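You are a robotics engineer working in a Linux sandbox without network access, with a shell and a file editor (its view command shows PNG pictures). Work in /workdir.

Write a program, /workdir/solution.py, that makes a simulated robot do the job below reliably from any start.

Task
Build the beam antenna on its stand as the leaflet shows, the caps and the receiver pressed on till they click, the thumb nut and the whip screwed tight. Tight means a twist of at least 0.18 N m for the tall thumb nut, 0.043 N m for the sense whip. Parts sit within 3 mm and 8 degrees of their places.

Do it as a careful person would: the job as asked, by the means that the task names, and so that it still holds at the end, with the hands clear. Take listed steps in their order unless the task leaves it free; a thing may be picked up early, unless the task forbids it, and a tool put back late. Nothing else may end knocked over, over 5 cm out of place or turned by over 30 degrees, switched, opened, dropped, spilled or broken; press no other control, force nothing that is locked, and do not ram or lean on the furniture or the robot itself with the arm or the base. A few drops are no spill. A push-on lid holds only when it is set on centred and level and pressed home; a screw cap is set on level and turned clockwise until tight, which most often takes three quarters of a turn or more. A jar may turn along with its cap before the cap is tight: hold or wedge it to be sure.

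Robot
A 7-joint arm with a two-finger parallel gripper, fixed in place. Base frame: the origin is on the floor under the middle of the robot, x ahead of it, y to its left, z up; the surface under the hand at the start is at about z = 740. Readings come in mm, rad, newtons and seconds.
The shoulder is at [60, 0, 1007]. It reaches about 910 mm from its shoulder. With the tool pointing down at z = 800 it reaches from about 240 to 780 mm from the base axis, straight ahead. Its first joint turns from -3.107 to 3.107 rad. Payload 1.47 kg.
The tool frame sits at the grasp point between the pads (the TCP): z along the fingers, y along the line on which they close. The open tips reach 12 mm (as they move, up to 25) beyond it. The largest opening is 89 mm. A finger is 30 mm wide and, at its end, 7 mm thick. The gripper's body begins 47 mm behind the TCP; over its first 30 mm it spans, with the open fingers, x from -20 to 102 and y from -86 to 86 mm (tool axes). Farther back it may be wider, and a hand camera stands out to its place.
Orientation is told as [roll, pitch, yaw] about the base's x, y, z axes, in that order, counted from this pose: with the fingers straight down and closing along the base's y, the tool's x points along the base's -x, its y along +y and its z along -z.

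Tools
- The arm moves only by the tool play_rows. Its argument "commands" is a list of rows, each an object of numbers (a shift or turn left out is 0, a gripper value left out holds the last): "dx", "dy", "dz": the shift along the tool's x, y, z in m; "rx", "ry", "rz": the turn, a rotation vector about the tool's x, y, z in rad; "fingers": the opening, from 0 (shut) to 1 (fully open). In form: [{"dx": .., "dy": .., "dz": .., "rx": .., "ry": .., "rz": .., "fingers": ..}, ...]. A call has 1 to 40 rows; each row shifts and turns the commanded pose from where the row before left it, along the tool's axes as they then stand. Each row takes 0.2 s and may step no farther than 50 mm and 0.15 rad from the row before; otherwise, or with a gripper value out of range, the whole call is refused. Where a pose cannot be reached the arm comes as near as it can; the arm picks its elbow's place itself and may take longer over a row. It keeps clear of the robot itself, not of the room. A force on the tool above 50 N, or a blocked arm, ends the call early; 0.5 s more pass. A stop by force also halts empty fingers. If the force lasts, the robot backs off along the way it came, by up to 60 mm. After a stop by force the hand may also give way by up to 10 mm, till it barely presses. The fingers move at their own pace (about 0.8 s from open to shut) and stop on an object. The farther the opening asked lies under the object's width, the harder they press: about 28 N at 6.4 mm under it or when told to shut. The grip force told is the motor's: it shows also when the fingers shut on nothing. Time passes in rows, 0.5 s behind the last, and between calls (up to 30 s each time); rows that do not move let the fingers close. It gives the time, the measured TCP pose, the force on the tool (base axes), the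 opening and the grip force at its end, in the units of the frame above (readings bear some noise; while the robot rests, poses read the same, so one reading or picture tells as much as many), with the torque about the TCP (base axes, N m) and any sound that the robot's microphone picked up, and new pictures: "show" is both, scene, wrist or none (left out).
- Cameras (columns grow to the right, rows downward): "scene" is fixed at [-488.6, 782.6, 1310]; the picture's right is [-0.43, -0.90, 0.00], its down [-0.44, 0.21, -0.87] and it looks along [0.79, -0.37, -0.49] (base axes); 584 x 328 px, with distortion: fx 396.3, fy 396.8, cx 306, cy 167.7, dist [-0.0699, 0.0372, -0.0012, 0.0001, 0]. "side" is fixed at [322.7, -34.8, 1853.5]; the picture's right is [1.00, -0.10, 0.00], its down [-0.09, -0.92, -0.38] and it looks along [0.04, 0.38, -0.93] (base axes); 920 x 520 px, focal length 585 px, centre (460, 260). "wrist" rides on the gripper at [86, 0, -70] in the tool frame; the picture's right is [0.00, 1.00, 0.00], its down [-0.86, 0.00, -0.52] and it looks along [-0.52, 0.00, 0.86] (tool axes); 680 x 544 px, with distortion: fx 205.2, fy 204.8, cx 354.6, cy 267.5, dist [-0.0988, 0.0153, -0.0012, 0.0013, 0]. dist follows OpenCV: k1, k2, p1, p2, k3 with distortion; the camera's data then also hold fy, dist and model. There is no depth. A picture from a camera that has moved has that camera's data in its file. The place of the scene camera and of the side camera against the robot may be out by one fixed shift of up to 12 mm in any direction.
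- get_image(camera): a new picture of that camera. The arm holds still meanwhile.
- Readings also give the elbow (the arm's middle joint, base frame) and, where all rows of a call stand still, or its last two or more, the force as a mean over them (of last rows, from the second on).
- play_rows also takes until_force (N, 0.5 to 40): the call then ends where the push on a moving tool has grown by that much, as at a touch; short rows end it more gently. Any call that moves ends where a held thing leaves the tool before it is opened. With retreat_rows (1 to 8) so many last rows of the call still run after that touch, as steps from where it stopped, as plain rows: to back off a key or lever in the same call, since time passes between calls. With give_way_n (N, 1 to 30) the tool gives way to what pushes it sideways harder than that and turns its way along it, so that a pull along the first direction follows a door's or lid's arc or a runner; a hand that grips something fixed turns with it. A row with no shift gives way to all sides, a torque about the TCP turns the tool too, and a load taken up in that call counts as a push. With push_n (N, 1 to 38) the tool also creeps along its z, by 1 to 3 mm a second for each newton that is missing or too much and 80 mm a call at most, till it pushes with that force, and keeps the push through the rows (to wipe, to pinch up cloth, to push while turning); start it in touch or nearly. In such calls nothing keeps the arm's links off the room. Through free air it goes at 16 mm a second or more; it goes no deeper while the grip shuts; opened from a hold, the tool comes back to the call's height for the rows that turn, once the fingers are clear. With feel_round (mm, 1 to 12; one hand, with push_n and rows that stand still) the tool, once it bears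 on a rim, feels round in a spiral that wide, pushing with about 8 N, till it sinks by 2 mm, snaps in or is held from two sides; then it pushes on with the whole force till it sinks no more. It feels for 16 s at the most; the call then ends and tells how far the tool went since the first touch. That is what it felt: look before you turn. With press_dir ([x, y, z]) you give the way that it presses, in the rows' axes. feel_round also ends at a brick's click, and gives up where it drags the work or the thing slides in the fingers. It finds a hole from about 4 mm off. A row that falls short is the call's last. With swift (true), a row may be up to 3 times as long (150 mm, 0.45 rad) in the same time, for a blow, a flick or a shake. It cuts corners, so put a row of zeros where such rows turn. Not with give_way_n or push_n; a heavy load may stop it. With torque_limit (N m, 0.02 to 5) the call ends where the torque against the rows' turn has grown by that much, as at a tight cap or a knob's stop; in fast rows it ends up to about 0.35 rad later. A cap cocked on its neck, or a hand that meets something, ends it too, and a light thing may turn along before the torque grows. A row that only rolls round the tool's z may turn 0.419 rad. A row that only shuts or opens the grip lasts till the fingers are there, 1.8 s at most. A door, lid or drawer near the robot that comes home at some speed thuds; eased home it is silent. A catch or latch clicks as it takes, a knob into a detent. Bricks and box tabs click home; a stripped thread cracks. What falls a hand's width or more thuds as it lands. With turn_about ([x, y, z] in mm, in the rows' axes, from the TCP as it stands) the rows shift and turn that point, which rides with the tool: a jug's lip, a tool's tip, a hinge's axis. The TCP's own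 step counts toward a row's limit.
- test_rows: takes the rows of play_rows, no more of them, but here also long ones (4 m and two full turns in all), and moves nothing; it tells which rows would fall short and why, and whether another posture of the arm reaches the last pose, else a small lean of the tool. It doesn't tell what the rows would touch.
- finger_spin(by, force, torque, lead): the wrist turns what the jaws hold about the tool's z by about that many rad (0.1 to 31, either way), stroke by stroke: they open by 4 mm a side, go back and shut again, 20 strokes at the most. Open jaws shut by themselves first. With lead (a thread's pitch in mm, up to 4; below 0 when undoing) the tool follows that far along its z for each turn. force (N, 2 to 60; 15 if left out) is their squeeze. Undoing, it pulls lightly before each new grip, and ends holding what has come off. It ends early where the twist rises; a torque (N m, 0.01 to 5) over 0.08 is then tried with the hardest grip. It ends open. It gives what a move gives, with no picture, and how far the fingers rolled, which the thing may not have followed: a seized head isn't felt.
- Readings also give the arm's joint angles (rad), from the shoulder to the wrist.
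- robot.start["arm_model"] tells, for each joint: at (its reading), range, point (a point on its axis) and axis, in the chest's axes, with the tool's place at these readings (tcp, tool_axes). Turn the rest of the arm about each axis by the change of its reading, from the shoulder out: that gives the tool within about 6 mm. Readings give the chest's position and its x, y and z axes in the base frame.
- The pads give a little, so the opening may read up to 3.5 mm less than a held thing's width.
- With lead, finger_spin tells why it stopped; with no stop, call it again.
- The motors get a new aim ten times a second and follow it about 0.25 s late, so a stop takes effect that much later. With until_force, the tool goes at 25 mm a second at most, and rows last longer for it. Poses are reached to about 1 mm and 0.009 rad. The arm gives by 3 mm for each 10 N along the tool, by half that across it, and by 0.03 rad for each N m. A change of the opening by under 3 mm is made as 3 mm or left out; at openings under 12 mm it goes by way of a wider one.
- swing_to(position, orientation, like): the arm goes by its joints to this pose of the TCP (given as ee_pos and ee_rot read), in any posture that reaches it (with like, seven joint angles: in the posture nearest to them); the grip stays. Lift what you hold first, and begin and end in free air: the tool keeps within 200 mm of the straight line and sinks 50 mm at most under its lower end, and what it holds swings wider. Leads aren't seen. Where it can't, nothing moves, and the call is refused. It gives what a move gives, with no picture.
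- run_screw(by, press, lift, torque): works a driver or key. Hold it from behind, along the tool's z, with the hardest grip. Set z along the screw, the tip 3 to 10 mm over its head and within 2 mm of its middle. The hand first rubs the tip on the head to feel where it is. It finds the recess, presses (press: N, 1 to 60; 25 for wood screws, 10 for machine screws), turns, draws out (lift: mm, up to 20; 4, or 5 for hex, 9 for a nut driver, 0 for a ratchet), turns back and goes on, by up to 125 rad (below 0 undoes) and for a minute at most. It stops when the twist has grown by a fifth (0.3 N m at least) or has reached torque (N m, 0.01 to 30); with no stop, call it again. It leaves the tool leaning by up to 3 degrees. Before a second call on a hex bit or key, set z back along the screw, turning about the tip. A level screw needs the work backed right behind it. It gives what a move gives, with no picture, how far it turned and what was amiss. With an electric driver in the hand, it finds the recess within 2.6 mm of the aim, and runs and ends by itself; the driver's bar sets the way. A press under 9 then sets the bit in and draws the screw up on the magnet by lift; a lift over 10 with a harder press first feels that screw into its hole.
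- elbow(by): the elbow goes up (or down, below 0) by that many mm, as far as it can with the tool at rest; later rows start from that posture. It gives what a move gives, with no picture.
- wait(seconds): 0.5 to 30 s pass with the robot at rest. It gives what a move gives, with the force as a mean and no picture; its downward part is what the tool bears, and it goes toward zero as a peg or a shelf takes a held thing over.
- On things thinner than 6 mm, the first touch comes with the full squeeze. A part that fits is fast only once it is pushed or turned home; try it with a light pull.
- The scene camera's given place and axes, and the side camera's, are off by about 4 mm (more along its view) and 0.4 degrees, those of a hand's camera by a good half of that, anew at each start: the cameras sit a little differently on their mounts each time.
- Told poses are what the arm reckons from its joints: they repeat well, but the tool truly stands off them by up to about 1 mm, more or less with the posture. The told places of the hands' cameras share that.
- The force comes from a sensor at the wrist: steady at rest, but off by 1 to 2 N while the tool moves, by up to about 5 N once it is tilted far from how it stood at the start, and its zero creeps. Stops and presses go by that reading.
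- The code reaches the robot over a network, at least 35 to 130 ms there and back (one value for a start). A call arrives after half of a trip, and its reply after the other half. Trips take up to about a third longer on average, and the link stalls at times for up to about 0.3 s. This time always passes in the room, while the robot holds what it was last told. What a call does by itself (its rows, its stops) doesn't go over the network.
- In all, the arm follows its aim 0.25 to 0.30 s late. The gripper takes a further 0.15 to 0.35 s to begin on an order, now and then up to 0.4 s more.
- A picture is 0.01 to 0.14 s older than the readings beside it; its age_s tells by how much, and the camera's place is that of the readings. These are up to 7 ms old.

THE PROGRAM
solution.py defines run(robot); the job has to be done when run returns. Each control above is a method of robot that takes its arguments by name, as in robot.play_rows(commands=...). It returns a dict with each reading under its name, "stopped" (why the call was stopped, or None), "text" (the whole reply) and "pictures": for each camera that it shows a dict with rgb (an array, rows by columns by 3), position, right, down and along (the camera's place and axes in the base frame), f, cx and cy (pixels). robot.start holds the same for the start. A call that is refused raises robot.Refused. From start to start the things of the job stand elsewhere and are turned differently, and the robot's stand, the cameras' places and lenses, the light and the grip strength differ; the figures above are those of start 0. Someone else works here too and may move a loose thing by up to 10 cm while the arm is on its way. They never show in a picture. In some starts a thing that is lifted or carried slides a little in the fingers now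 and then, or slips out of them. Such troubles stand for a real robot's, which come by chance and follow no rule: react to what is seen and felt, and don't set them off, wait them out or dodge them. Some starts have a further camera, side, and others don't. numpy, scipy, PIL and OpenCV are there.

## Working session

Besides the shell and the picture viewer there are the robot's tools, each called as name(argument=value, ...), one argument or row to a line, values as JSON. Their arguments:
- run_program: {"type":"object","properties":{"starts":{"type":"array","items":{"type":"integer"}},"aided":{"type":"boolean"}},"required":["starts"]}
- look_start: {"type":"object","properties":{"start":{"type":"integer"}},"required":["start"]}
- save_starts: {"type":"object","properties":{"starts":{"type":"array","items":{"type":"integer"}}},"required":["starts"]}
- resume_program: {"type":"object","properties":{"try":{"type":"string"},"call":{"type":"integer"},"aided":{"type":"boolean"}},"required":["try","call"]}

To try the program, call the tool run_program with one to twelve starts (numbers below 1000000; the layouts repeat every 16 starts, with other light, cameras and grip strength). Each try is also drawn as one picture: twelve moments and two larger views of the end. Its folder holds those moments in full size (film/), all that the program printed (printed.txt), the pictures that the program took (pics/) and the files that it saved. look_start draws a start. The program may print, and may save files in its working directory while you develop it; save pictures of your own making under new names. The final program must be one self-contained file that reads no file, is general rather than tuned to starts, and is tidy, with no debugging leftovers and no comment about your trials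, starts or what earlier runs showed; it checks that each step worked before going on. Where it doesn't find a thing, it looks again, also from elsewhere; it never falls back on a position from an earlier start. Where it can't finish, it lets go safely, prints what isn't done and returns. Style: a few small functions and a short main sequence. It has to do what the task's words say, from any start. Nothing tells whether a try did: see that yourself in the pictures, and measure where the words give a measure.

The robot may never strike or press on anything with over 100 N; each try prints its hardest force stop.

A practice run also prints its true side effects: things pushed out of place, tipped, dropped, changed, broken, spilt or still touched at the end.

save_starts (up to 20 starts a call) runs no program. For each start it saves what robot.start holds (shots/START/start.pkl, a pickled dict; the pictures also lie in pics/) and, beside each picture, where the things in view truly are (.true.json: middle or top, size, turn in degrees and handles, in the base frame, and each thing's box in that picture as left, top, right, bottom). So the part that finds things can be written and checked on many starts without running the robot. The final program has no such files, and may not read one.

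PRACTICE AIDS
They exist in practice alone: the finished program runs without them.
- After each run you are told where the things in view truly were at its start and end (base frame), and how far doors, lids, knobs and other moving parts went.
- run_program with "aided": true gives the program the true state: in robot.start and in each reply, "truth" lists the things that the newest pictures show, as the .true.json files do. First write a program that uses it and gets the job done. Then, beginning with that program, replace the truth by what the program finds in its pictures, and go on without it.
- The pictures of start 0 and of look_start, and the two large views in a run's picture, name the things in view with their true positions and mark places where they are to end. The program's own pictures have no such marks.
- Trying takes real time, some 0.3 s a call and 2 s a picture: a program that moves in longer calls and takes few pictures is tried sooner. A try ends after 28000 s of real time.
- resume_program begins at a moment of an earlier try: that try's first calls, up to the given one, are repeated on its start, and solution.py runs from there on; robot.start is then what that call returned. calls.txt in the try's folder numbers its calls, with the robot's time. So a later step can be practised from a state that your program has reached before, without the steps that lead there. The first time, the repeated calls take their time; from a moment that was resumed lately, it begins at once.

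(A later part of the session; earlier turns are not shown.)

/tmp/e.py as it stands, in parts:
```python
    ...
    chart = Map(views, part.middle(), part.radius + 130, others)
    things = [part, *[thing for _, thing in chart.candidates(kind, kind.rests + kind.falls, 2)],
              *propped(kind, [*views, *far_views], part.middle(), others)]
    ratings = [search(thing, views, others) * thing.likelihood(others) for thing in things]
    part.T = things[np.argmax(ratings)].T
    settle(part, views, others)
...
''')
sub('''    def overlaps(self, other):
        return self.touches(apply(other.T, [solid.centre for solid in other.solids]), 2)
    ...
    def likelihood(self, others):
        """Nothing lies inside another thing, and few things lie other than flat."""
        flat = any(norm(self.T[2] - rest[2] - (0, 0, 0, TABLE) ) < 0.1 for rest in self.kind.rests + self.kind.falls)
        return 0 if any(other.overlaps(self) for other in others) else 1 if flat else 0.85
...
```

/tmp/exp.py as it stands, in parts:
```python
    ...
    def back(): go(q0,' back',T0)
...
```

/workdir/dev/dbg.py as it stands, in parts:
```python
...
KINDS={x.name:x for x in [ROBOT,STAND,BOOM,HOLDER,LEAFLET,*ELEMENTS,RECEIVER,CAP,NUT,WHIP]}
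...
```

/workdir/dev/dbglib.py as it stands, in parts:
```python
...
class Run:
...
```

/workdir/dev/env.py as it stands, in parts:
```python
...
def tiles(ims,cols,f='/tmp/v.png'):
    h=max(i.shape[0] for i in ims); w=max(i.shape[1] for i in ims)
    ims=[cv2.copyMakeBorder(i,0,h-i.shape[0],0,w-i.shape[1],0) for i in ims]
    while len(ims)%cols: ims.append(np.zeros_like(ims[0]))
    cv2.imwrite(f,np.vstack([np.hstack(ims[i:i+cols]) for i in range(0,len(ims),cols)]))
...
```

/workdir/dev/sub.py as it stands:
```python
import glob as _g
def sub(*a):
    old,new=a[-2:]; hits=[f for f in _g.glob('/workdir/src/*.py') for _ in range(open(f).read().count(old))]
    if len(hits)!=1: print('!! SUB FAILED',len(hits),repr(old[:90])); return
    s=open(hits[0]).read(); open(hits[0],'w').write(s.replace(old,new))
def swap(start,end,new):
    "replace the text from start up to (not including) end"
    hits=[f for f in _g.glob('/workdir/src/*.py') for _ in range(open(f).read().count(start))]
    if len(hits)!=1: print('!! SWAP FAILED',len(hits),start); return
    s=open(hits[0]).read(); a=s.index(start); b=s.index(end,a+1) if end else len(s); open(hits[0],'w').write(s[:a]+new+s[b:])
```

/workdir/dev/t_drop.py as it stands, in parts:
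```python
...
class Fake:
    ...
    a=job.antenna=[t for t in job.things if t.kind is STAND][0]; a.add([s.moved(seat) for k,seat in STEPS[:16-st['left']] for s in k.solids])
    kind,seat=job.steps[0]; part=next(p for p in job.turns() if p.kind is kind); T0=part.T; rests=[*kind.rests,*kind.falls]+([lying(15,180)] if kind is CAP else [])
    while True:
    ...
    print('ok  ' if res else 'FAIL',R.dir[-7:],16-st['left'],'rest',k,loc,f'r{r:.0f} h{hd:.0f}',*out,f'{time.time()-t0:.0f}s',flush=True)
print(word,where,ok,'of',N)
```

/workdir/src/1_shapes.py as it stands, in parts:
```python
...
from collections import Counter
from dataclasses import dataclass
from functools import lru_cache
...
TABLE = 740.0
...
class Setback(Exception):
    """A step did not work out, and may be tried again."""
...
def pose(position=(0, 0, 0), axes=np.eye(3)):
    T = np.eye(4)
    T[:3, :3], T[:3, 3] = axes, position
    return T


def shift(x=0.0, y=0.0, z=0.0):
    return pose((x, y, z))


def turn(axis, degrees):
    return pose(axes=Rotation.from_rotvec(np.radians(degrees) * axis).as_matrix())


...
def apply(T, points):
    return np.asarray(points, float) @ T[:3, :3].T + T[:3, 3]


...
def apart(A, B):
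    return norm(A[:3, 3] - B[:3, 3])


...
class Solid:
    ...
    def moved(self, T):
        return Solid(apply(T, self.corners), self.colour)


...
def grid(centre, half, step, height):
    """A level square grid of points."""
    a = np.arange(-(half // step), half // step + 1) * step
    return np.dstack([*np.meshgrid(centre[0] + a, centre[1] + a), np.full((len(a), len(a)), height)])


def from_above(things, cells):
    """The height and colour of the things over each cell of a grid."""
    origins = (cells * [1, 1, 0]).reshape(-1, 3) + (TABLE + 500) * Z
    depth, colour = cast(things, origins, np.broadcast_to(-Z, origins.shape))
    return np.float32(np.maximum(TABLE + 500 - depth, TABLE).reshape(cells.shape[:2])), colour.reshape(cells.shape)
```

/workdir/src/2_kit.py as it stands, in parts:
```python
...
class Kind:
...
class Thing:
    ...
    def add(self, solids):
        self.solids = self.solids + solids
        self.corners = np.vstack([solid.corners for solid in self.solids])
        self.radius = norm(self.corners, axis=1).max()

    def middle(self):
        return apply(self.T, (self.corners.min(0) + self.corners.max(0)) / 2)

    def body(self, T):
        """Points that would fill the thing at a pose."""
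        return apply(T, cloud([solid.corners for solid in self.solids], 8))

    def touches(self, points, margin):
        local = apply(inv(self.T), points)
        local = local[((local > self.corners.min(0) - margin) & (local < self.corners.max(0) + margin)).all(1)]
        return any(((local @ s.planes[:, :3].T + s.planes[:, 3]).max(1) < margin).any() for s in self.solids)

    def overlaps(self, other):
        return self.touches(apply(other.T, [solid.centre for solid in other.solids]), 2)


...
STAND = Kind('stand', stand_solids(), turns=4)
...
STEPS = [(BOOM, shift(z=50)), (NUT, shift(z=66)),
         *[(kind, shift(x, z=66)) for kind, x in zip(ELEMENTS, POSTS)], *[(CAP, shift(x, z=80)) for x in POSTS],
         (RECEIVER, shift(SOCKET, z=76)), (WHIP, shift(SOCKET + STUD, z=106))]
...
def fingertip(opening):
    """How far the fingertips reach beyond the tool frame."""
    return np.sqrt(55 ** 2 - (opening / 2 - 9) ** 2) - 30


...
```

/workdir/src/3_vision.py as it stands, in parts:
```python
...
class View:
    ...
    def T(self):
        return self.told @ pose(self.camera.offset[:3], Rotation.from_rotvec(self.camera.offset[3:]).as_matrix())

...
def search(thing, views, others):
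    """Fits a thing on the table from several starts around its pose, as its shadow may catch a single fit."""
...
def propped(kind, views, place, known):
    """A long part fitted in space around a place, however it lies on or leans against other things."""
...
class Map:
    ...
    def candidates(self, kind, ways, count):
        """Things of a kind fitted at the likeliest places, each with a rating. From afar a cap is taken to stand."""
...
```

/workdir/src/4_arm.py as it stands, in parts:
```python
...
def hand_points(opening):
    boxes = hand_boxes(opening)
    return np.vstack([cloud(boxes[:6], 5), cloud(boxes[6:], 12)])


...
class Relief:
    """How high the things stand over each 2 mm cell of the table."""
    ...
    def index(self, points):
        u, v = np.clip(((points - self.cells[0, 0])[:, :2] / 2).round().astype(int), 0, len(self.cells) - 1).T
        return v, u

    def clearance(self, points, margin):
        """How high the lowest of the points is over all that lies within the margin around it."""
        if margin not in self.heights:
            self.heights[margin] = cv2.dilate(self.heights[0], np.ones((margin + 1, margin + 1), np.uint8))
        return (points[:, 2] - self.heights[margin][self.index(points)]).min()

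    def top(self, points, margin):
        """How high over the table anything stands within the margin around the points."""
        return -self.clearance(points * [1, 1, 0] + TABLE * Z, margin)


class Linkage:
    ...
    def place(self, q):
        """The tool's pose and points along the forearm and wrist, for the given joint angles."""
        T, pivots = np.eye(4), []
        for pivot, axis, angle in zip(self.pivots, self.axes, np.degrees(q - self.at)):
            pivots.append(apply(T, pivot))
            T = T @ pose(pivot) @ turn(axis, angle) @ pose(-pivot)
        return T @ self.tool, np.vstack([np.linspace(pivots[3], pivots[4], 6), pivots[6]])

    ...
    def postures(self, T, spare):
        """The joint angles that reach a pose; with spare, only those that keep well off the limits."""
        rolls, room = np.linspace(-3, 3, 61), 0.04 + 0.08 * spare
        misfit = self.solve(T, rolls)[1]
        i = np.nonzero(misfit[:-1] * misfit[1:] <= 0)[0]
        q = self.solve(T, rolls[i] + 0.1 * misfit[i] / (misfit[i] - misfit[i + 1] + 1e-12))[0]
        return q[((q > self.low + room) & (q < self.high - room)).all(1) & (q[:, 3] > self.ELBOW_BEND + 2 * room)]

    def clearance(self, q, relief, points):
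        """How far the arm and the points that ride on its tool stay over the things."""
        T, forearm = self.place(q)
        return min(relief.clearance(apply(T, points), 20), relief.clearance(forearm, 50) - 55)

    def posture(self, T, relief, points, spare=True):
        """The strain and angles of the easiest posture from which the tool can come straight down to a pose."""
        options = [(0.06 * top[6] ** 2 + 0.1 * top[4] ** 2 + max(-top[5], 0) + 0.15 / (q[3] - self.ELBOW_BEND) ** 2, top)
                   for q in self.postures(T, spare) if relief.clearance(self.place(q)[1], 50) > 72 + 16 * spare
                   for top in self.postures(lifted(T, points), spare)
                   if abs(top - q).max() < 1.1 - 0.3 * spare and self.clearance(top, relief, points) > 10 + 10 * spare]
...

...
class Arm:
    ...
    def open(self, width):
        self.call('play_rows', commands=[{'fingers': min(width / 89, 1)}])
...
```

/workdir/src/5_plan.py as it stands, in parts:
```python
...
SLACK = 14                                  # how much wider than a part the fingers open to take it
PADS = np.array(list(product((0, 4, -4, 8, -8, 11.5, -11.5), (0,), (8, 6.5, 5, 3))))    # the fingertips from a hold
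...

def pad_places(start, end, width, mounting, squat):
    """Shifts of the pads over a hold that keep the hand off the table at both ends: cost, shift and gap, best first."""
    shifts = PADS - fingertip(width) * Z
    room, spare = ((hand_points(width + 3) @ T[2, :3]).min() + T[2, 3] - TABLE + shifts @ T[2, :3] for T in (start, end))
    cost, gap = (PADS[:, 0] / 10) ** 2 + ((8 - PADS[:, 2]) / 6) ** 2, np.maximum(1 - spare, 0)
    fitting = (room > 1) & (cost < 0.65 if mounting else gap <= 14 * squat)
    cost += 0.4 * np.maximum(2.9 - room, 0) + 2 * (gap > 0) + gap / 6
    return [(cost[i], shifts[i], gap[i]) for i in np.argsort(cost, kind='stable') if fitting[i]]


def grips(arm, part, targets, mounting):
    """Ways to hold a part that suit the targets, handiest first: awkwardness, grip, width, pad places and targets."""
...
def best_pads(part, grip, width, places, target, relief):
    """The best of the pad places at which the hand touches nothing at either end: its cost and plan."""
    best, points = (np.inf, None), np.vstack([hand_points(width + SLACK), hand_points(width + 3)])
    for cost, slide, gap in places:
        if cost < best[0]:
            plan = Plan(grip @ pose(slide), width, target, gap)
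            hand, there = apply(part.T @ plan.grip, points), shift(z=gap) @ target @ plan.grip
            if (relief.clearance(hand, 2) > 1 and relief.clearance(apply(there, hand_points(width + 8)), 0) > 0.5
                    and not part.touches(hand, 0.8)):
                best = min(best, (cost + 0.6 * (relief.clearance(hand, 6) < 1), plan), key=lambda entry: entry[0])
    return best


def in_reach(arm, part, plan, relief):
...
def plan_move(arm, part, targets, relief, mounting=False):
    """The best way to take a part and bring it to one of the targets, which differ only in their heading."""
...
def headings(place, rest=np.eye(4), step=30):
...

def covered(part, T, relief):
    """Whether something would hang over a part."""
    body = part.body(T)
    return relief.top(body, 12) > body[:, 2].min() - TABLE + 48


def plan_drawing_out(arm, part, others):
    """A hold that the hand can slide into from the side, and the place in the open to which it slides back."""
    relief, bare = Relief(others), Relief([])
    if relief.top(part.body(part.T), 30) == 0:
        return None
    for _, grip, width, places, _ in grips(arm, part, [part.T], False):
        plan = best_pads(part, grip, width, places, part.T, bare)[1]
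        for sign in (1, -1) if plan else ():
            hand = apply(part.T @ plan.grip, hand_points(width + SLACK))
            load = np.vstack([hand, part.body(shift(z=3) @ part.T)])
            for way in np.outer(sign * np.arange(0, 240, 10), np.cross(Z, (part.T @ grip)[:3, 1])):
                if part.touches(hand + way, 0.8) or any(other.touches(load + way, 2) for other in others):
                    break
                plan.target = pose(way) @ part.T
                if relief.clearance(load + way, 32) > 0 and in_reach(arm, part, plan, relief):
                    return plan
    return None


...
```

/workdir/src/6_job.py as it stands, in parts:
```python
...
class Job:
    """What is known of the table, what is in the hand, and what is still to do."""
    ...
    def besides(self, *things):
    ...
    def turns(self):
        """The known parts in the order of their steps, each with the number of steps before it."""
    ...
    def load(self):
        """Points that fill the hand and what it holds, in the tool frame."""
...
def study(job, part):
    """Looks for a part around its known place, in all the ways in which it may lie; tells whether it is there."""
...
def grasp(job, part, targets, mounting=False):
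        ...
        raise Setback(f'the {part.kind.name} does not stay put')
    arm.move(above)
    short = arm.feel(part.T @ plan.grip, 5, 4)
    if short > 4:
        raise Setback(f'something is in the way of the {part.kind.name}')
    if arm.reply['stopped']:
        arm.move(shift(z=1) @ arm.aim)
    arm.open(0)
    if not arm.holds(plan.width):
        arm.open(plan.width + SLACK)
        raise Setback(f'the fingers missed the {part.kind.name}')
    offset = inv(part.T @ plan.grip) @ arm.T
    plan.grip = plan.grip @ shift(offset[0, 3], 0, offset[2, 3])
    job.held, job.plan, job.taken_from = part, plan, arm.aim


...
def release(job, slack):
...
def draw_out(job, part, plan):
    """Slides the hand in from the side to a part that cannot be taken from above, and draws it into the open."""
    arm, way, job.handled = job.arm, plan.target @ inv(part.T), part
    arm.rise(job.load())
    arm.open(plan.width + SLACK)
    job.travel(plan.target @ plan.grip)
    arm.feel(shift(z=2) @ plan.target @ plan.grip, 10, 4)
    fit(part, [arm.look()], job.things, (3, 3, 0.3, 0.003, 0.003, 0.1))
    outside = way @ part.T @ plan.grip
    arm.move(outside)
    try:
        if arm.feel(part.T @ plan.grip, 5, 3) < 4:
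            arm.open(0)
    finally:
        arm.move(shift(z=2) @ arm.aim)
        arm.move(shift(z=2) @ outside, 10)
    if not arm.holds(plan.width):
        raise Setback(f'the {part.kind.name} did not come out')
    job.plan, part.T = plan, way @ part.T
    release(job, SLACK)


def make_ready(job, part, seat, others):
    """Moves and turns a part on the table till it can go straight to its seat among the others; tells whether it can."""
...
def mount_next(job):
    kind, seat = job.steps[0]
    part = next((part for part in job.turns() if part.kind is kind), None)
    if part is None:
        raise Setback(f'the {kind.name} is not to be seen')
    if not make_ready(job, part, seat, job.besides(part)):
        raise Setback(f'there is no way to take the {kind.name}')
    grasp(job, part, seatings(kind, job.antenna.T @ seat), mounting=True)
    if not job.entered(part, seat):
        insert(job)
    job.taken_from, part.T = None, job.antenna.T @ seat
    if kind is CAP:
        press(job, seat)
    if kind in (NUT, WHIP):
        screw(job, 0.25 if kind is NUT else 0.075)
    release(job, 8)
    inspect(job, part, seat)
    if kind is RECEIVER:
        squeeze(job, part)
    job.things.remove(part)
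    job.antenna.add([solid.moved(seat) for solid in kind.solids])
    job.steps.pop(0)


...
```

```bash
cd /workdir; python3 - <<'P'
s=open('/tmp/e.py').read()
s=s[:s.index("sub('''    def overlaps")]
s=s.replace('''    things = [part, *[thing for _, thing in chart.candidates(kind, kind.rests + kind.falls, 2)],
              *propped(kind, [*views, *far_views], part.middle(), others)]
    ratings = [search(thing, views, others) * thing.likelihood(others) for thing in things]
''','''    flat = [part] + [thing for _, thing in chart.candidates(kind, kind.rests + kind.falls, 2)]
    things = flat + propped(kind, [*views, *far_views], part.middle(), others)
    ratings = [search(thing, views, others) * (1 if thing in flat else 0.85) * (not any(other.overlaps(thing) for other in others))
               for thing in things]
''')
s+='''
sub("for solid in other.solids]), 2)","for solid in other.solids]), 0)")
sub("""corner_holds=[hold for s in (1, -1) for hold in (((8 * s, 0, 11), Y, 26), ((0, 45 * s, 7), X, 6.4))],""",
    """corner_holds=[((x, 0, 11), Y, 26) for x in (8, -8)] + by_the_rod,""")
sub("""    return Kind(f'{name} element',""","""    by_the_rod = [((0, y, 7), turn(Y, a)[:3, 0], 6.4) for y in (45, -45) for a in np.arange(0, 180, 22.5)]
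    return Kind(f'{name} element',""")
sub("corner_holds=[((-44, y, 28.5), X, 9.8) for y in (2.5, -2.5)], slides","corner_holds=[((-44, 2.5, 28.5), X, 9.8), ((-44, -2.5, 28.5), X, 9.8), ((-20, 0, 8), Z, 16)],\\n            slides")
swap("def covered(part","def plan_drawing_out",\'\'\'def covered(part, T, relief, margin):
    """Whether something would hang over a part, or tower within the margin around it."""
    return relief.clearance(part.body(T), margin) < -45


\'\'\')
sub("not covered(part, T, later) and","not covered(part, T, later, 12) and")
sub("if not covered(part, part.T, now)]","if not covered(part, part.T, now, 2)]")
sub("rests = sorted(kind.rests, key","rests = sorted(kind.rests + kind.falls, key")
'''
open('/tmp/e.py','w').write(s)
P
python3 /tmp/e.py
cat > dev/t_end.py <<'P'
# dev/t_end.py RUN:kindword ... : planner on the end state of a run (pose from /tmp/T<start>.pkl if there)
exec(open('/workdir/dev/t_drop.py').read().split('word,where,N')[0])
def tl(T): return np.degrees(np.arccos(min(1,-T[2,2])))
def restage(job,part,poses):
    plan=plan_move(job.arm,part,poses,Relief(job.besides(part))); out.append(f'R{tl(part.T@plan.grip):.0f}/{tl(plan.target@plan.grip):.0f}w{plan.width:.0f}g{plan.gap:.0f}z{plan.target[2,2]:.0f}'); part.T=plan.target
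def draw_out(job,part,plan): out.append(f'D{tl(part.T@plan.grip):.0f}w{plan.width:.0f}l{apart(part.T,plan.target):.0f}'); part.T=plan.target
def state(a):
    n,w=a.split(':'); R=Run(n); st=R.d['end']; job=Job(Fake(dict(R.d['start'],ee_pos=[450,0,950],ee_rot=[0,0,np.pi]))); f=f"/tmp/T{n.split('start')[1]}.pkl"
    job.things=[Thing(KINDS[k],T.copy()) for k,T in st['things']]; job.steps=list(STEPS[16-st['left']:]); job.table=st['surface']
    kind,seat=job.steps[0]
    if os.path.exists(f): job.things=[t for t in job.things if t.kind is not kind]+[Thing(kind,pickle.load(open(f,'rb')))]
    a=job.antenna=([t for t in job.things if t.kind is STAND] or [Thing(STAND,shift(448,363,TABLE)@turn(Z,-45))])[0]; a.add([s.moved(seat) for k,seat in STEPS[:16-st['left']] for s in k.solids])
    if a not in job.things: job.things.append(a)
    return job,next(p for p in job.turns() if p.kind is kind),seat
if sys.argv[0].endswith('t_end.py'):
  for a in sys.argv[1:]:
    job,part,seat=state(a); out=[]; t0=time.time(); res=make_ready(job,part,seat,job.besides(part))
    print('ok  ' if res else 'FAIL',a,*out,f'{time.time()-t0:.0f}s',flush=True)
P
(python3 dev/t_end.py 040_start21: 040_start28: 040_start32: 040_start34: 040_start35: > /tmp/a.txt 2>&1 & python3 dev/t_end.py 040_start42: 040_start47: 040_start33: 040_start39: > /tmp/b.txt 2>&1; wait); cat /tmp/a.txt /tmp/b.txt
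```

```text
ok   040_start21: R1/0w6g0z1 3s
FAIL 040_start28: 20s
ok   040_start32: R15/17w6g0z0 R30/60w26g0z1 6s
ok   040_start34: R40/3w6g0z1 1s
ok   040_start35: R38/41w10g0z1 2s
ok   040_start42: R19/8w6g0z1 1s
ok   040_start47: R8/7w6g0z0 R53/37w26g0z1 17s
FAIL 040_start33: 3s
ok   040_start39: R53/37w10g0z1 3s
```

```bash
cd /workdir; cat > /tmp/e.py <<'P'
exec(open('/workdir/dev/sub.py').read())
swap("def covered(part","def plan_drawing_out",'''def covered(part, T, relief):
    """Whether something would hang over a part or close beside it."""
    return relief.clearance(part.body(T), 12) < -48


def trapped(part, relief):
    """Whether something is in the way of lifting a part; its very ends may lean against a thing."""
    return relief.clearance(0.93 * part.body(part.T) + 0.07 * part.middle(), 0) < -25


''')
sub("not covered(part, T, later, 12) and","not covered(part, T, later) and")
sub("if not covered(part, part.T, now, 2)]","if not trapped(part, now)]")
P
python3 /tmp/e.py; python3 dev/t_end.py 040_start28: 040_start34:
cat > /tmp/t.py <<'P'
exec(open('/workdir/dev/t_end.py').read())
job,part,seat=state('040_start33:'); arm=job.arm
print([ (t.kind.name,t.T[:3,3].round(),t.T[2,2].round(1)) for t in job.things])
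print(apply(inv(job.antenna.T),part.middle()), (inv(job.antenna.T)@part.T)[:3,2])
others=job.besides(part); relief,bare=Relief(others),Relief([])
for c,grip,width,places,_ in grips(arm,part,[part.T],False):
    plan=best_pads(part,grip,width,places,part.T,bare)[1]
    res=[]
    for sign in (1,-1) if plan else ():
        hand=apply(part.T@plan.grip,hand_points(width+SLACK)); load=np.vstack([hand,part.body(shift(z=3)@part.T)])
        for k,way in enumerate(np.outer(sign*np.arange(0,240,10),np.cross(Z,(part.T@grip)[:3,1]))):
            if part.touches(hand+way,0.8): res.append(f'part{k}'); break
            h=[o.kind.name for o in others if o.touches(load+way,2)]
            if h: res.append(h[0]+str(k)); break
            plan.target=pose(way)@part.T
            if relief.clearance(load+way,32)>0: res.append(f'clear{k}{in_reach(arm,part,plan,relief)}'); break
    print(f'{tl(part.T@grip):.0f}',width,(inv(job.antenna.T)@part.T@grip)[:3,2].round(1),res,end=' | ')
P
python3 /tmp/t.py | cut -c1-3500
```

```text
FAIL 040_start28: 21s
ok   040_start34: R40/3w6g0z1 1s
[('robot', array([ 60.,  -0., 740.]), np.float64(1.0)), ('leaflet', array([676.,  72., 741.]), np.float64(1.0)), ('holder', array([552., 393., 740.]), np.float64(1.0)), ('cap', array([390., 279., 740.]), np.float64(1.0)), ('cap', array([419., 357., 739.]), np.float64(1.0)), ('whip', array([309., 529., 740.]), np.float64(1.0)), ('cap', array([299., 448., 739.]), np.float64(1.0)), ('cap', array([448., 281., 740.]), np.float64(1.0)), ('receiver', array([470., 529., 756.]), np.float64(-0.0)), ('cap', array([513., 232., 748.]), np.float64(0.0)), ('cap', array([398., 412., 747.]), np.float64(0.0)), ('stand', array([523.,  41., 740.]), np.float64(1.0))]
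[-186.74  -15.7     7.6 ] [ 0.66 -0.75  0.  ]
0 16 [-0.  0. -1.] ['stand0', 'stand0'] | 0 16 [-0.  0. -1.] ['stand0', 'stand0'] | 8 16 [-0.1  0.1 -1. ] ['stand0', 'stand0'] | 8 16 [ 0.1 -0.1 -1. ] ['stand0', 'stand0'] | 8 16 [ 0.1 -0.1 -1. ] ['stand0', 'stand0'] | 8 16 [-0.1  0.1 -1. ] ['stand0', 'stand0'] | 15 16 [-0.2  0.2 -1. ] ['stand0', 'stand0'] | 15 16 [ 0.2 -0.2 -1. ] ['stand0', 'stand0'] | 0 16 [-0.  0. -1.] ['stand0', 'stand0'] | 15 16 [ 0.2 -0.2 -1. ] ['stand0', 'stand0'] | 15 16 [-0.2  0.2 -1. ] ['stand0', 'stand0'] | 0 16 [-0.  0. -1.] ['stand0', 'stand0'] | 0 15 [-0. -0. -1.] ['stand0', 'stand0'] | 23 16 [-0.3  0.3 -0.9] ['stand0', 'stand0'] | 23 16 [ 0.2 -0.3 -0.9] ['stand0', 'stand0'] | 0 15 [-0. -0. -1.] ['stand0', 'stand0'] | 0 16 [-0.  0. -1.] ['stand0', 'stand0'] | 0 16 [-0.  0. -1.] ['stand0', 'stand0'] | 8 16 [-0.1  0.1 -1. ] ['stand0', 'stand0'] | 8 16 [ 0.1 -0.1 -1. ] ['stand0', 'stand0'] | 8 16 [-0.1  0.1 -1. ] ['stand0', 'stand0'] | 8 16 [ 0.1 -0.1 -1. ] ['stand0', 'stand0'] | 8 15 [ 0.1  0.1 -1. ] ['stand0', 'stand0'] | 8 15 [-0.1 -0.1 -1. ] ['stand0', 'stand0'] | 23 16 [ 0.2 -0.3 -0.9] ['stand0', 'stand0'] | 23 16 [-0.3  0.3 -0.9] ['stand0', 'stand0'] | 8 15 [-0.1 -0.1 -1. ] ['stand0', 'stand0'] | 8 15 [ 0.1  0.1 -1. ] ['stand0', 'stand0'] | 8 16 [ 0.1 -0.1 -1. ] ['stand0', 'stand0'] | 8 16 [-0.1  0.1 -1. ] ['stand0', 'stand0'] | 8 16 [ 0.1 -0.1 -1. ] ['stand0', 'stand0'] | 8 16 [-0.1  0.1 -1. ] ['stand0', 'stand0'] | 30 16 [-0.3  0.4 -0.9] ['stand0', 'stand0'] | 30 16 [ 0.3 -0.4 -0.9] ['stand0', 'stand0'] | 15 16 [-0.2  0.2 -1. ] ['stand0', 'stand0'] | 15 16 [ 0.2 -0.2 -1. ] ['stand0', 'stand0'] | 15 16 [-0.2  0.2 -1. ] ['stand0', 'stand0'] | 15 16 [ 0.2 -0.2 -1. ] ['stand0', 'stand0'] | 15 15 [ 0.2  0.2 -1. ] ['stand0', 'stand0'] | 15 15 [-0.2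 -0.2 -1. ] ['stand0', 'stand0'] | 30 16 [ 0.3 -0.4 -0.9] ['stand0', 'stand0'] | 30 16 [-0.3  0.4 -0.9] ['stand0', 'stand0'] | 15 15 [-0.2 -0.2 -1. ] ['stand0', 'stand0'] | 15 15 [ 0.2  0.2 -1. ] ['stand0', 'stand0'] | 15 16 [ 0.2 -0.2 -1. ] ['stand0', 'stand0'] | 15 16 [-0.2  0.2 -1. ] ['stand0', 'stand0'] | 15 16 [ 0.2 -0.2 -1. ] ['stand0', 'stand0'] | 15 16 [-0.2  0.2 -1. ] ['stand0', 'stand0'] | 38 16 [-0.4  0.5 -0.8] ['stand0', 'stand0'] | 38 16 [ 0.4 -0.5 -0.8] ['stand0', 'stand0'] | 23 16 [-0.3  0.3 -0.9] ['stand0', 'stand0'] | 23 16 [ 0.2 -0.3 -0.9] ['stand0', 'stand0'] | 23 16 [-0.3  0.3 -0.9] ['stand0', 'stand0'] | 23 16 [ 0.2 -0.3 -0.9] ['stand0', 'stand0'] | 23 15 [ 0.3  0.3 -0.9] ['stand0', 'stand0'] | 23 15 [-0.3 -0.3 -0.9] ['stand0', 'stand0'] | 38 16 [ 0.4 -0.5 -0.8] ['stand0', 'stand0'] | 38 16 [-0.4  0.5 -0.8] ['stand0', 'stand0'] | 23 15 [-0.3 -0.3 -0.9] ['stand0', 'stand0'] | 23 15 [ 0.3  0.3 -0.9] ['stand0', 'stand0'] | 23 16 [ 0.2 -0.3 -0.9] ['stand0', 'stand0'] | 23 16 [-0.3  0.3 -0.9] ['stand0', 'stand0'] | 23 16 [ 0.2 -0.3 -0.9] ['stand0', 'stand0'] | 23 16 [-0.3  0.3 -0.9] ['stand0', 'stand0'] | 45 16 [-0.5  0.5 -0.7] ['stand0', 'stand0'] | 30 16 [-0.3  0.4 -0.9] ['stand0', 'stand0'] | 30 16 [ 0.3 -0.4 -0.9] ['stand0', 'stand0'] | 30 16 [-0.3  0.4 -0.9] ['stand0', 'stand0'] | 30 16 [ 0.3 -0.4 -0.9] ['stand0', 'stand0'] | 45 16 [ 0.5 -0.5 -0.7] ['stand0', 'stand0'] | 30 15 [ 0.4  0.3 -0.9] ['stand0', 'stand0'] | 30 15 [-0.4 -0.3 -0.9] ['stand0', 'stand0'] | 30 15 [-0.4 -0.3 -0.9] ['stand0', 'stand0'] | 30 15 [ 0.4  0.3 -0.9] ['stand0', 'stand0'] | 30 16 [ 0.3 -0.4 -0.9] ['stand0', 'stand0'] | 30 16 [-0.3  0.4 -0.9] ['stand0', 'stand0'] | 30 16 [ 0.3 -0.4 -0.9] ['stand0', 'stand0'] | 30 16 
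```

```bash
cd /workdir; cat > /tmp/e.py <<'P'
exec(open('/workdir/dev/sub.py').read())
sub("from dataclasses import dataclass","from dataclasses import dataclass, replace")
swap("def plan_drawing_out","    for _, grip, width",'''def taken_anyhow(part):
    """A small part with holds from all sides, into which the fingers will turn it as they shut."""
    axes = [turn(Z, a)[:3, 0] @ part.T[:3, :3] for a in range(0, 180, 15)]
    holds = [(apply(inv(part.T), part.middle()), axis, round(np.ptp(part.corners @ axis))) for axis in axes]
    return Thing(replace(part.kind, corner_holds=holds), part.T) if part.radius < 60 else part


def plan_drawing_out(arm, part, others):
    """A hold that the hand can slide into from the side, and the place in the open to which it slides back."""
    relief, bare = Relief(others), Relief([])
    if relief.top(part.body(part.T), 30) == 0:
        return None
''')
sub("in grips(arm, part, [part.T], False):","in grips(arm, taken_anyhow(part), [part.T], False):")
sub('''    if not arm.holds(plan.width):
        raise Setback(f'the {part.kind.name} did not come out')
    job.plan, part.T = plan, way @ part.T
    release(job, SLACK)
''','''    job.plan, part.T = plan, way @ part.T
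    release(job, SLACK)
    if not study(job, part):
        raise Setback(f'the {part.kind.name} did not come out')
''')
P
python3 /tmp/e.py; python3 dev/t_end.py 040_start33: ; cat > /tmp/t.py <<'P'
exec(open('/workdir/dev/t_end.py').read())
job,part,seat=state('040_start28:'); arm=job.arm; now=Relief(job.besides(part))
print(now.clearance(0.93*part.body(part.T)+0.07*part.middle(),0), apply(inv(job.antenna.T),part.corners).max(0),apply(inv(job.antenna.T),part.corners).min(0))
for rest in part.kind.rests+part.kind.falls:
  for c,grip,width,places,ends in grips(arm,part,headings(shift(450,200,TABLE),rest),False):
    plan=best_pads(part,grip,width,places,ends[0],now)[1]
    print(f'{tl(part.T@grip):.0f}/{tl(ends[0]@grip):.0f}',apply(inv(job.antenna.T),(part.T@grip)[:3,3]).round(),plan is not None,np.isfinite(arm.linkage.posture(part.T@grip@shift(z=5-fingertip(width)),now,hand_points(width+SLACK))[0]),end=' | ')
  print()
P
python3 /tmp/t.py | cut -c1-1500
```

```text
FAIL 040_start33: 6s
1.4236562102531707 [  18.28 -511.01 -727.12] [-135.73 -533.07 -741.33]
23/45 [ 22. 122.  15.] False False | 23/45 [10. 41. 52.] False True | 15/46 [ 22. 122.  15.] False False | 15/46 [10. 41. 52.] False True | 8/47 [ 22. 122.  15.] False False | 8/47 [10. 41. 52.] False True | 30/45 [10. 41. 52.] False True | 30/45 [ 22. 122.  15.] False False | 0/50 [ 22. 122.  15.] False True | 0/50 [10. 41. 52.] False True | 23/45 [ 22. 122.  15.] False False | 23/45 [10. 41. 52.] False False | 15/46 [ 22. 122.  15.] False False | 15/46 [10. 41. 52.] False False | 8/53 [ 22. 122.  15.] False True | 8/53 [10. 41. 52.] False True | 8/47 [ 22. 122.  15.] False False | 8/47 [10. 41. 52.] False False | 30/45 [10. 41. 52.] False False | 30/45 [ 22. 122.  15.] False False | 38/47 [10. 41. 52.] False True |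 38/47 [ 22. 122.  15.] False False | 15/57 [ 22. 122.  15.] False True | 15/57 [10. 41. 52.] False True | 0/50 [ 22. 122.  15.] False False | 0/50 [10. 41. 52.] False False | 38/47 [10. 41. 52.] False False | 38/47 [ 22. 122.  15.] False False | 45/49 [10. 41. 52.] False False | 45/49 [ 22. 122.  15.] False False | 45/49 [10. 41. 52.] False False | 23/61 [ 22. 122.  15.] False False | 23/61 [10. 41. 52.] False True | 53/52 [ 22. 122.  15.] False False | 53/52 [10. 41. 52.] False False | 60/55 [ 22. 122.  15.] False False | 60/55 [10. 41. 52.] False False | 68/59 [ 22. 122.  15.] False False | 68/59 [10. 41. 52.] False False | 53/52 [10. 41. 52.] False False | 75/64 [ 22. 122.  15.] False False | 75/64 [10. 41. 52.] False False | 
```

```bash
cd /workdir; cat > /tmp/e.py <<'P'
exec(open('/workdir/dev/sub.py').read())
swap("def pad_places(","    cost, gap = (PADS",'''def opening_hand(width):
    """Points that fill the hand as it opens from a hold, or shuts on it."""
    return np.vstack([hand_points(width + 3), hand_points(width + SLACK)])


def pad_places(start, end, width, mounting, squat):
    """Shifts of the pads over a hold that keep the hand off the table at both ends: cost, shift and gap, best first."""
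    shifts = PADS - fingertip(width) * Z
    room, spare = ((opening_hand(width) @ T[2, :3]).min() + T[2, 3] - TABLE + shifts @ T[2, :3] for T in (start, end))
''')
sub("best, points = (np.inf, None), np.vstack([hand_points(width + SLACK), hand_points(width + 3)])","best, points = (np.inf, None), opening_hand(width)")
P
python3 /tmp/e.py; python3 dev/t_end.py 040_start28: ; cat > /tmp/t.py <<'P'
exec(open('/workdir/dev/t_end.py').read())
job,part,seat=state('040_start33:'); arm=job.arm
others=job.besides(part); relief,bare=Relief(others),Relief([])
for c,grip,width,places,_ in grips(arm,taken_anyhow(part),[part.T],False):
    G=inv(job.antenna.T)@part.T@grip
    if abs(G[0,1])<0.9 or tl(G)<44 or G[1,2]<0: continue
    plan=best_pads(part,grip,width,places,part.T,bare)[1]
    res=[]
    for sign in (1,-1) if plan else ():
        hand=apply(part.T@plan.grip,hand_points(width+SLACK)); load=np.vstack([hand,part.body(shift(z=3)@part.T)])
        for k,way in enumerate(np.outer(sign*np.arange(0,240,10),np.cross(Z,(part.T@grip)[:3,1]))):
            if part.touches(hand+way,0.8): res.append(f'part{k}'); break
            h=[o.kind.name for o in others if o.touches(load+way,2)]
            if h: res.append(h[0]+str(k)); break
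            plan.target=pose(way)@part.T
            if relief.clearance(load+way,32)>0: res.append(f'clear{k}{in_reach(arm,part,plan,relief)}'); res.append([len(arm.linkage.postures(T@plan.grip,0.4)) for T in (part.T,plan.target)]); res.append([round(relief.clearance(arm.linkage.place(q)[1],50)) for T in (part.T,plan.target) for q in arm.linkage.postures(T@plan.grip,0.4)]); break
    print(f'{tl(part.T@grip):.0f}',width,G[:3,2].round(1),'camera up' if G[2,0]>0 else 'down',res)
P
python3 /tmp/t.py | cut -c1-200
```

```text
ok   040_start28: R23/45w6g12z1 1s
45 22 [-0.   0.7 -0.7] camera up ['stand0', 'stand0']
45 21 [-0.2  0.7 -0.7] camera up ['stand0', 'stand0']
45 21 [ 0.2  0.7 -0.7] camera up ['stand0', 'stand0']
53 22 [-0.   0.8 -0.6] camera up ['stand0', 'stand0']
53 21 [-0.2  0.8 -0.6] camera up ['stand0', 'stand0']
53 21 [ 0.2  0.8 -0.6] camera up ['stand0', 'stand0']
60 22 [-0.   0.9 -0.5] camera up ['stand0', 'stand0']
60 21 [-0.2  0.8 -0.5] camera up ['stand0', 'stand0']
60 21 [ 0.2  0.8 -0.5] camera up ['stand0', 'stand0']
68 22 [-0.   0.9 -0.4] camera up ['stand0', 'stand0']
68 21 [-0.2  0.9 -0.4] camera up ['stand0', 'stand0']
68 21 [ 0.2  0.9 -0.4] camera up ['stand1', 'cap3']
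75 22 [-0.   1.  -0.3] camera up ['cap0', 'cap0']
75 21 [-0.3  0.9 -0.3] camera up ['stand0', 'stand0']
75 21 [ 0.2  0.9 -0.3] camera up ['cap0', 'cap0']
```

```bash
cd /workdir; cat > /tmp/e.py <<'P'
exec(open('/workdir/dev/sub.py').read())
sub('''    part = next((part for part in job.turns() if part.kind is kind), None)
    if part is None:
        raise Setback(f'the {kind.name} is not to be seen')
    if not make_ready(job, part, seat, job.besides(part)):
        raise Setback(f'there is no way to take the {kind.name}')
''','''    parts = [part for part in job.turns() if part.kind is kind]
    part = next((part for part in parts if make_ready(job, part, seat, job.besides(part))), None)
    if part is None:
        raise Setback(f'there is no way to take the {kind.name}' if parts else f'the {kind.name} is not to be seen')
''')
P
python3 /tmp/e.py; sed -i 's/^    kind,seat=job.steps\[0\]; part=next(p for p in job.turns() if p.kind is kind); T0=part.T;/    kind,seat=job.steps[0]; part=next(p for p in job.turns() if p.kind is kind); job.things=[t for t in job.things if t is part or t.kind is not kind]; T0=part.T;/' dev/t_drop.py; (timeout 550 python3 dev/t_drop.py cap near 30 1 > /tmp/a.txt 2>&1 & timeout 550 python3 dev/t_drop.py element near 24 2 > /tmp/b.txt 2>&1; wait); cat /tmp/a.txt /tmp/b.txt
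```

```text
ok   start14 11 rest 2 [-189.  108.] r670 h-144 D0w16l100 R30/60w16g11 R30/60w16g14 39s
FAIL _start9 13 rest 1 [146. -22.] r608 h153 24s
FAIL _start2 8 rest 2 [-111.  -11.] r520 h168 10s
FAIL start12 9 rest 2 [-131.   60.] r588 h72 28s
ok   _start0 10 rest 1 [221. 111.] r769 h-144 R8/8w16g0 R53/38w16g11 10s
FAIL start10 11 rest 2 [-181.  113.] r779 h6 D15w16l40 31s
FAIL start10 10 rest 0 [46. 66.] r658 h-50 7s
ok   _start6 13 rest 0 [54. 85.] r658 h-102 R15/15w16g0 19s
FAIL _start0 10 rest 0 [142.  44.] r684 h-32 211s
ok   _start3 13 rest 0 [133. -74.] r537 h73 R0/0w16g0 21s
FAIL _start0 13 rest 2 [170.  -7.] r641 h116 14s
ok   _start1 13 rest 1 [93. 81.] r606 h101 R8/8w16g0 R52/37w16g11 41s
FAIL start14 9 rest 2 [135. 111.] r643 h179 33s
ok   _start4 8 rest 1 [178. -19.] r524 h-148 D60w18l100 R0/0w16g0 R53/37w16g11 14s
ok   _start0 2 rest 1 [-168. -107.] r541 h84 R0/0w6g0 R53/37w26g0 14s
ok   _start5 3 rest 1 [ 16. -84.] r440 h159 R52/37w26g0 7s
ok   _start5 6 rest 0 [-68. -75.] r462 h-145 D0w6l120 2s
FAIL start15 5 rest 0 [-161.   92.] r619 h-25 4s
FAIL _start2 4 rest 1 [162. -15.] r529 h100 3s
FAIL start15 4 rest 1 [146.  -0.] r581 h171 5s
FAIL _start4 4 rest 1 [-154.  -96.] r468 h132 5s
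ok   start14 5 rest 0 [217.  22.] r576 h5 R0/0w22g0 3s
ok   start12 6 rest 0 [-164.  -79.] r457 h156 D0w6l120 2s
ok   _start6 5 rest 0 [-250.   80.] r713 h80 0s
ok   _start2 3 rest 0 [-232.  116.] r661 h-109 R0/0w22g0 2s
ok   _start0 3 rest 0 [-257.  -84.] r593 h121 0s
ok   _start6 4 rest 0 [ 211. -106.] r500 h120 0s
ok   _start9 5 rest 1 [-229.  -76.] r512 h133 R53/37w26g0 16s
ok   _start6 2 rest 1 [183.  88.] r678 h-89 R30/60w26g0 11s
FAIL _start0 2 rest 1 [144.  11.] r652 h84 6s
ok   start14 4 rest 1 [ 37. 112.] r636 h149 R0/0w6g0 R53/37w26g0 21s
ok   _start9 4 rest 1 [184.  41.] r681 h126 R0/0w6g0 R52/38w26g0 15s
FAIL _start0 3 rest 0 [-140.   34.] r670 h175 3s
ok   _start9 4 rest 1 [-217.   -7.] r577 h126 D15w26l100 R52/37w26g0 13s
FAIL start15 5 rest 1 [-133.  -19.] r507 h164 3s
FAIL _start8 2 rest 0 [-185.    4.] r618 h-27 5s
FAIL _start9 2 rest 0 [188.  57.] r697 h3 6s
ok   _start2 3 rest 0 [-228.   79.] r625 h77 D0w22l140 1s
element near 15 of 24
```

```bash
cd /workdir; cat > /tmp/e.py <<'P'
exec(open('/workdir/dev/sub.py').read())
swap("def taken_anyhow(part):","def plan_drawing_out",'''def taken_anyhow(part):
    """A part with holds from all sides at its two ends, into which the fingers will turn it as they shut."""
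    body, size, holds = part.body(np.eye(4)), np.ptp(part.corners, axis=0), []
    for sign, angle in product((1, -1), range(0, 180, 15)):
        end = apply(inv(part.T), part.middle()) + sign * (size.max() / 2 - 8) * np.eye(3)[size.argmax()]
        axis, near = turn(Z, angle)[:3, 0] @ part.T[:3, :3], body[norm(body - end, axis=1) < 24] - end
        holds.append((end, axis, round(2 * abs(near @ axis).max())))
    return Thing(replace(part.kind, corner_holds=holds), part.T)


''')
P
python3 /tmp/e.py; (timeout 550 python3 dev/t_drop.py nut near 20 1 > /tmp/a.txt 2>&1 & timeout 550 python3 dev/t_drop.py element near 24 2 > /tmp/b.txt 2>&1; wait); cat /tmp/a.txt; grep -v "^ok.* R[0-9/wg]* [0-9]*s" /tmp/b.txt
```

```text
ok   start14 1 rest 0 [-53.  79.] r609 h-123 0s
ok   start10 1 rest 1 [-246.   61.] r772 h-166 R22/23w25g0 R23/55w25g0 23s
FAIL start15 1 rest 2 [127. -47.] r529 h-139 D53w28l10 109s
ok   start10 1 rest 2 [-62. -71.] r564 h-162 R45/57w14g3 R37/40w25g0 37s
ok   _start3 1 rest 0 [-123.   -4.] r573 h38 D60w36l70 6s
FAIL _start6 1 rest 2 [95. 10.] r587 h-55 5s
ok   _start9 1 rest 2 [215.   4.] r662 h125 D0w28l50 R60/42w14g11 R37/41w25g0 134s
FAIL _start3 1 rest 1 [121.  27.] r628 h-75 2s
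ok   _start4 1 rest 0 [54. 85.] r607 h-56 0s
FAIL _start7 1 rest 2 [-187.   77.] r674 h-169 D15w28l200 77s
ok   _start6 1 rest 2 [-166.   73.] r677 h-55 R60/42w14g11 R15/63w25g0 36s
ok   start14 1 rest 0 [159.  87.] r622 h45 0s
ok   start10 1 rest 1 [-126. -118.] r556 h-127 R38/40w25g0 2s
ok   _start0 1 rest 2 [150. -52.] r591 h-158 R60/42w14g11 R52/25w25g0 42s
ok   _start5 1 rest 1 [134. 111.] r639 h55 R15/63w25g0 2s
FAIL _start1 1 rest 1 [178. -19.] r521 h-147 59s
ok   _start8 1 rest 0 [ 70. 101.] r628 h28 0s
ok   _start8 1 rest 0 [-140.   64.] r652 h166 0s
FAIL start15 5 rest 0 [-161.   92.] r619 h-25 10s
FAIL start15 4 rest 1 [146.  -0.] r581 h171 28s
ok   start12 6 rest 0 [-164.  -79.] r457 h156 D0w25l110 1s
ok   _start6 5 rest 0 [-250.   80.] r713 h80 0s
ok   _start0 3 rest 0 [-257.  -84.] r593 h121 0s
ok   _start6 4 rest 0 [ 211. -106.] r500 h120 0s
FAIL _start0 2 rest 1 [144.  11.] r652 h84 23s
FAIL _start0 3 rest 0 [-140.   34.] r670 h175 6s
FAIL _start9 4 rest 1 [-217.   -7.] r577 h126 7s
ok   _start8 2 rest 0 [-185.    4.] r618 h-27 D0w42l220 2s
ok   _start9 2 rest 0 [188.  57.] r697 h3 D52w20l210 7s
ok   _start2 3 rest 0 [-228.   79.] r625 h77 D0w22l140 1s
element near 19 of 24
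```

```bash
cd /workdir; python3 - <<'P'
exec(open('/workdir/dev/sub.py').read())
sub("    body, size, holds = part.body(np.eye(4)), np.ptp(part.corners, axis=0), []\n","    body, size, holds = part.body(np.eye(4)), np.ptp(part.corners, axis=0), list(part.kind.corner_holds)\n")
s=open('dev/t_drop.py').read()
s=s.replace("    res=make_ready(","    T1=part.T; res=make_ready(")
s=s.replace("print(word,where,ok","    if not res:\n        part.T=T1; h,c=from_above(job.things,grid(a.T[:3,3],330,1.5,TABLE)); h2,_=from_above([part],grid(a.T[:3,3],330,1.5,TABLE)); im=np.uint8(np.clip(np.nan_to_num(c)[:,:,::-1]*130,0,255)); im[h2>TABLE]=(255,0,255); cv2.putText(im,f'{n} {R.dir[-7:]} {k}',(4,14),0,0.5,(0,255,255),1); ims.append(im)\nif ims: tiles(ims,4,f'/tmp/f_{word}.png')\nprint(word,where,ok").replace("ok=0\n","ok=0; ims=[]\n")
open('dev/t_drop.py','w').write(s)
P
(timeout 570 python3 dev/t_drop.py nut near 16 1 1 > /tmp/a.txt 2>&1 & timeout 570 python3 dev/t_drop.py element near 30 2 > /tmp/b.txt 2>&1; wait); grep -v ^ok /tmp/a.txt /tmp/b.txt; python3 - <<'P'
import cv2,numpy as np
a=[cv2.imread(f'/tmp/f_{w}.png') for w in ('element','nut')]
cv2.imwrite('/tmp/v.png',np.vstack([x for x in a if x is not None]))
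P
```

```text
/tmp/a.txt:FAIL start14 1 rest 1 [109.   9.] r537 h119 4s
/tmp/a.txt:FAIL _start6 1 rest 1 [-111.  -11.] r582 h3 4s
/tmp/a.txt:FAIL start10 1 rest 1 [95. 10.] r591 h100 29s
/tmp/a.txt:FAIL _start8 1 rest 1 [-229.   34.] r669 h-53 2s
/tmp/a.txt:FAIL start15 1 rest 1 [142.  44.] r619 h-76 1s
/tmp/a.txt:FAIL start14 1 rest 1 [-155.   33.] r589 h-70 1s
/tmp/a.txt:nut near 10 of 16
/tmp/b.txt:FAIL start15 5 rest 0 [-161.   92.] r619 h-25 7s
/tmp/b.txt:FAIL start15 4 rest 1 [146.  -0.] r581 h171 21s
/tmp/b.txt:FAIL _start0 2 rest 1 [144.  11.] r652 h84 28s
/tmp/b.txt:FAIL _start0 3 rest 0 [-140.   34.] r670 h175 7s
/tmp/b.txt:element near 26 of 30
```

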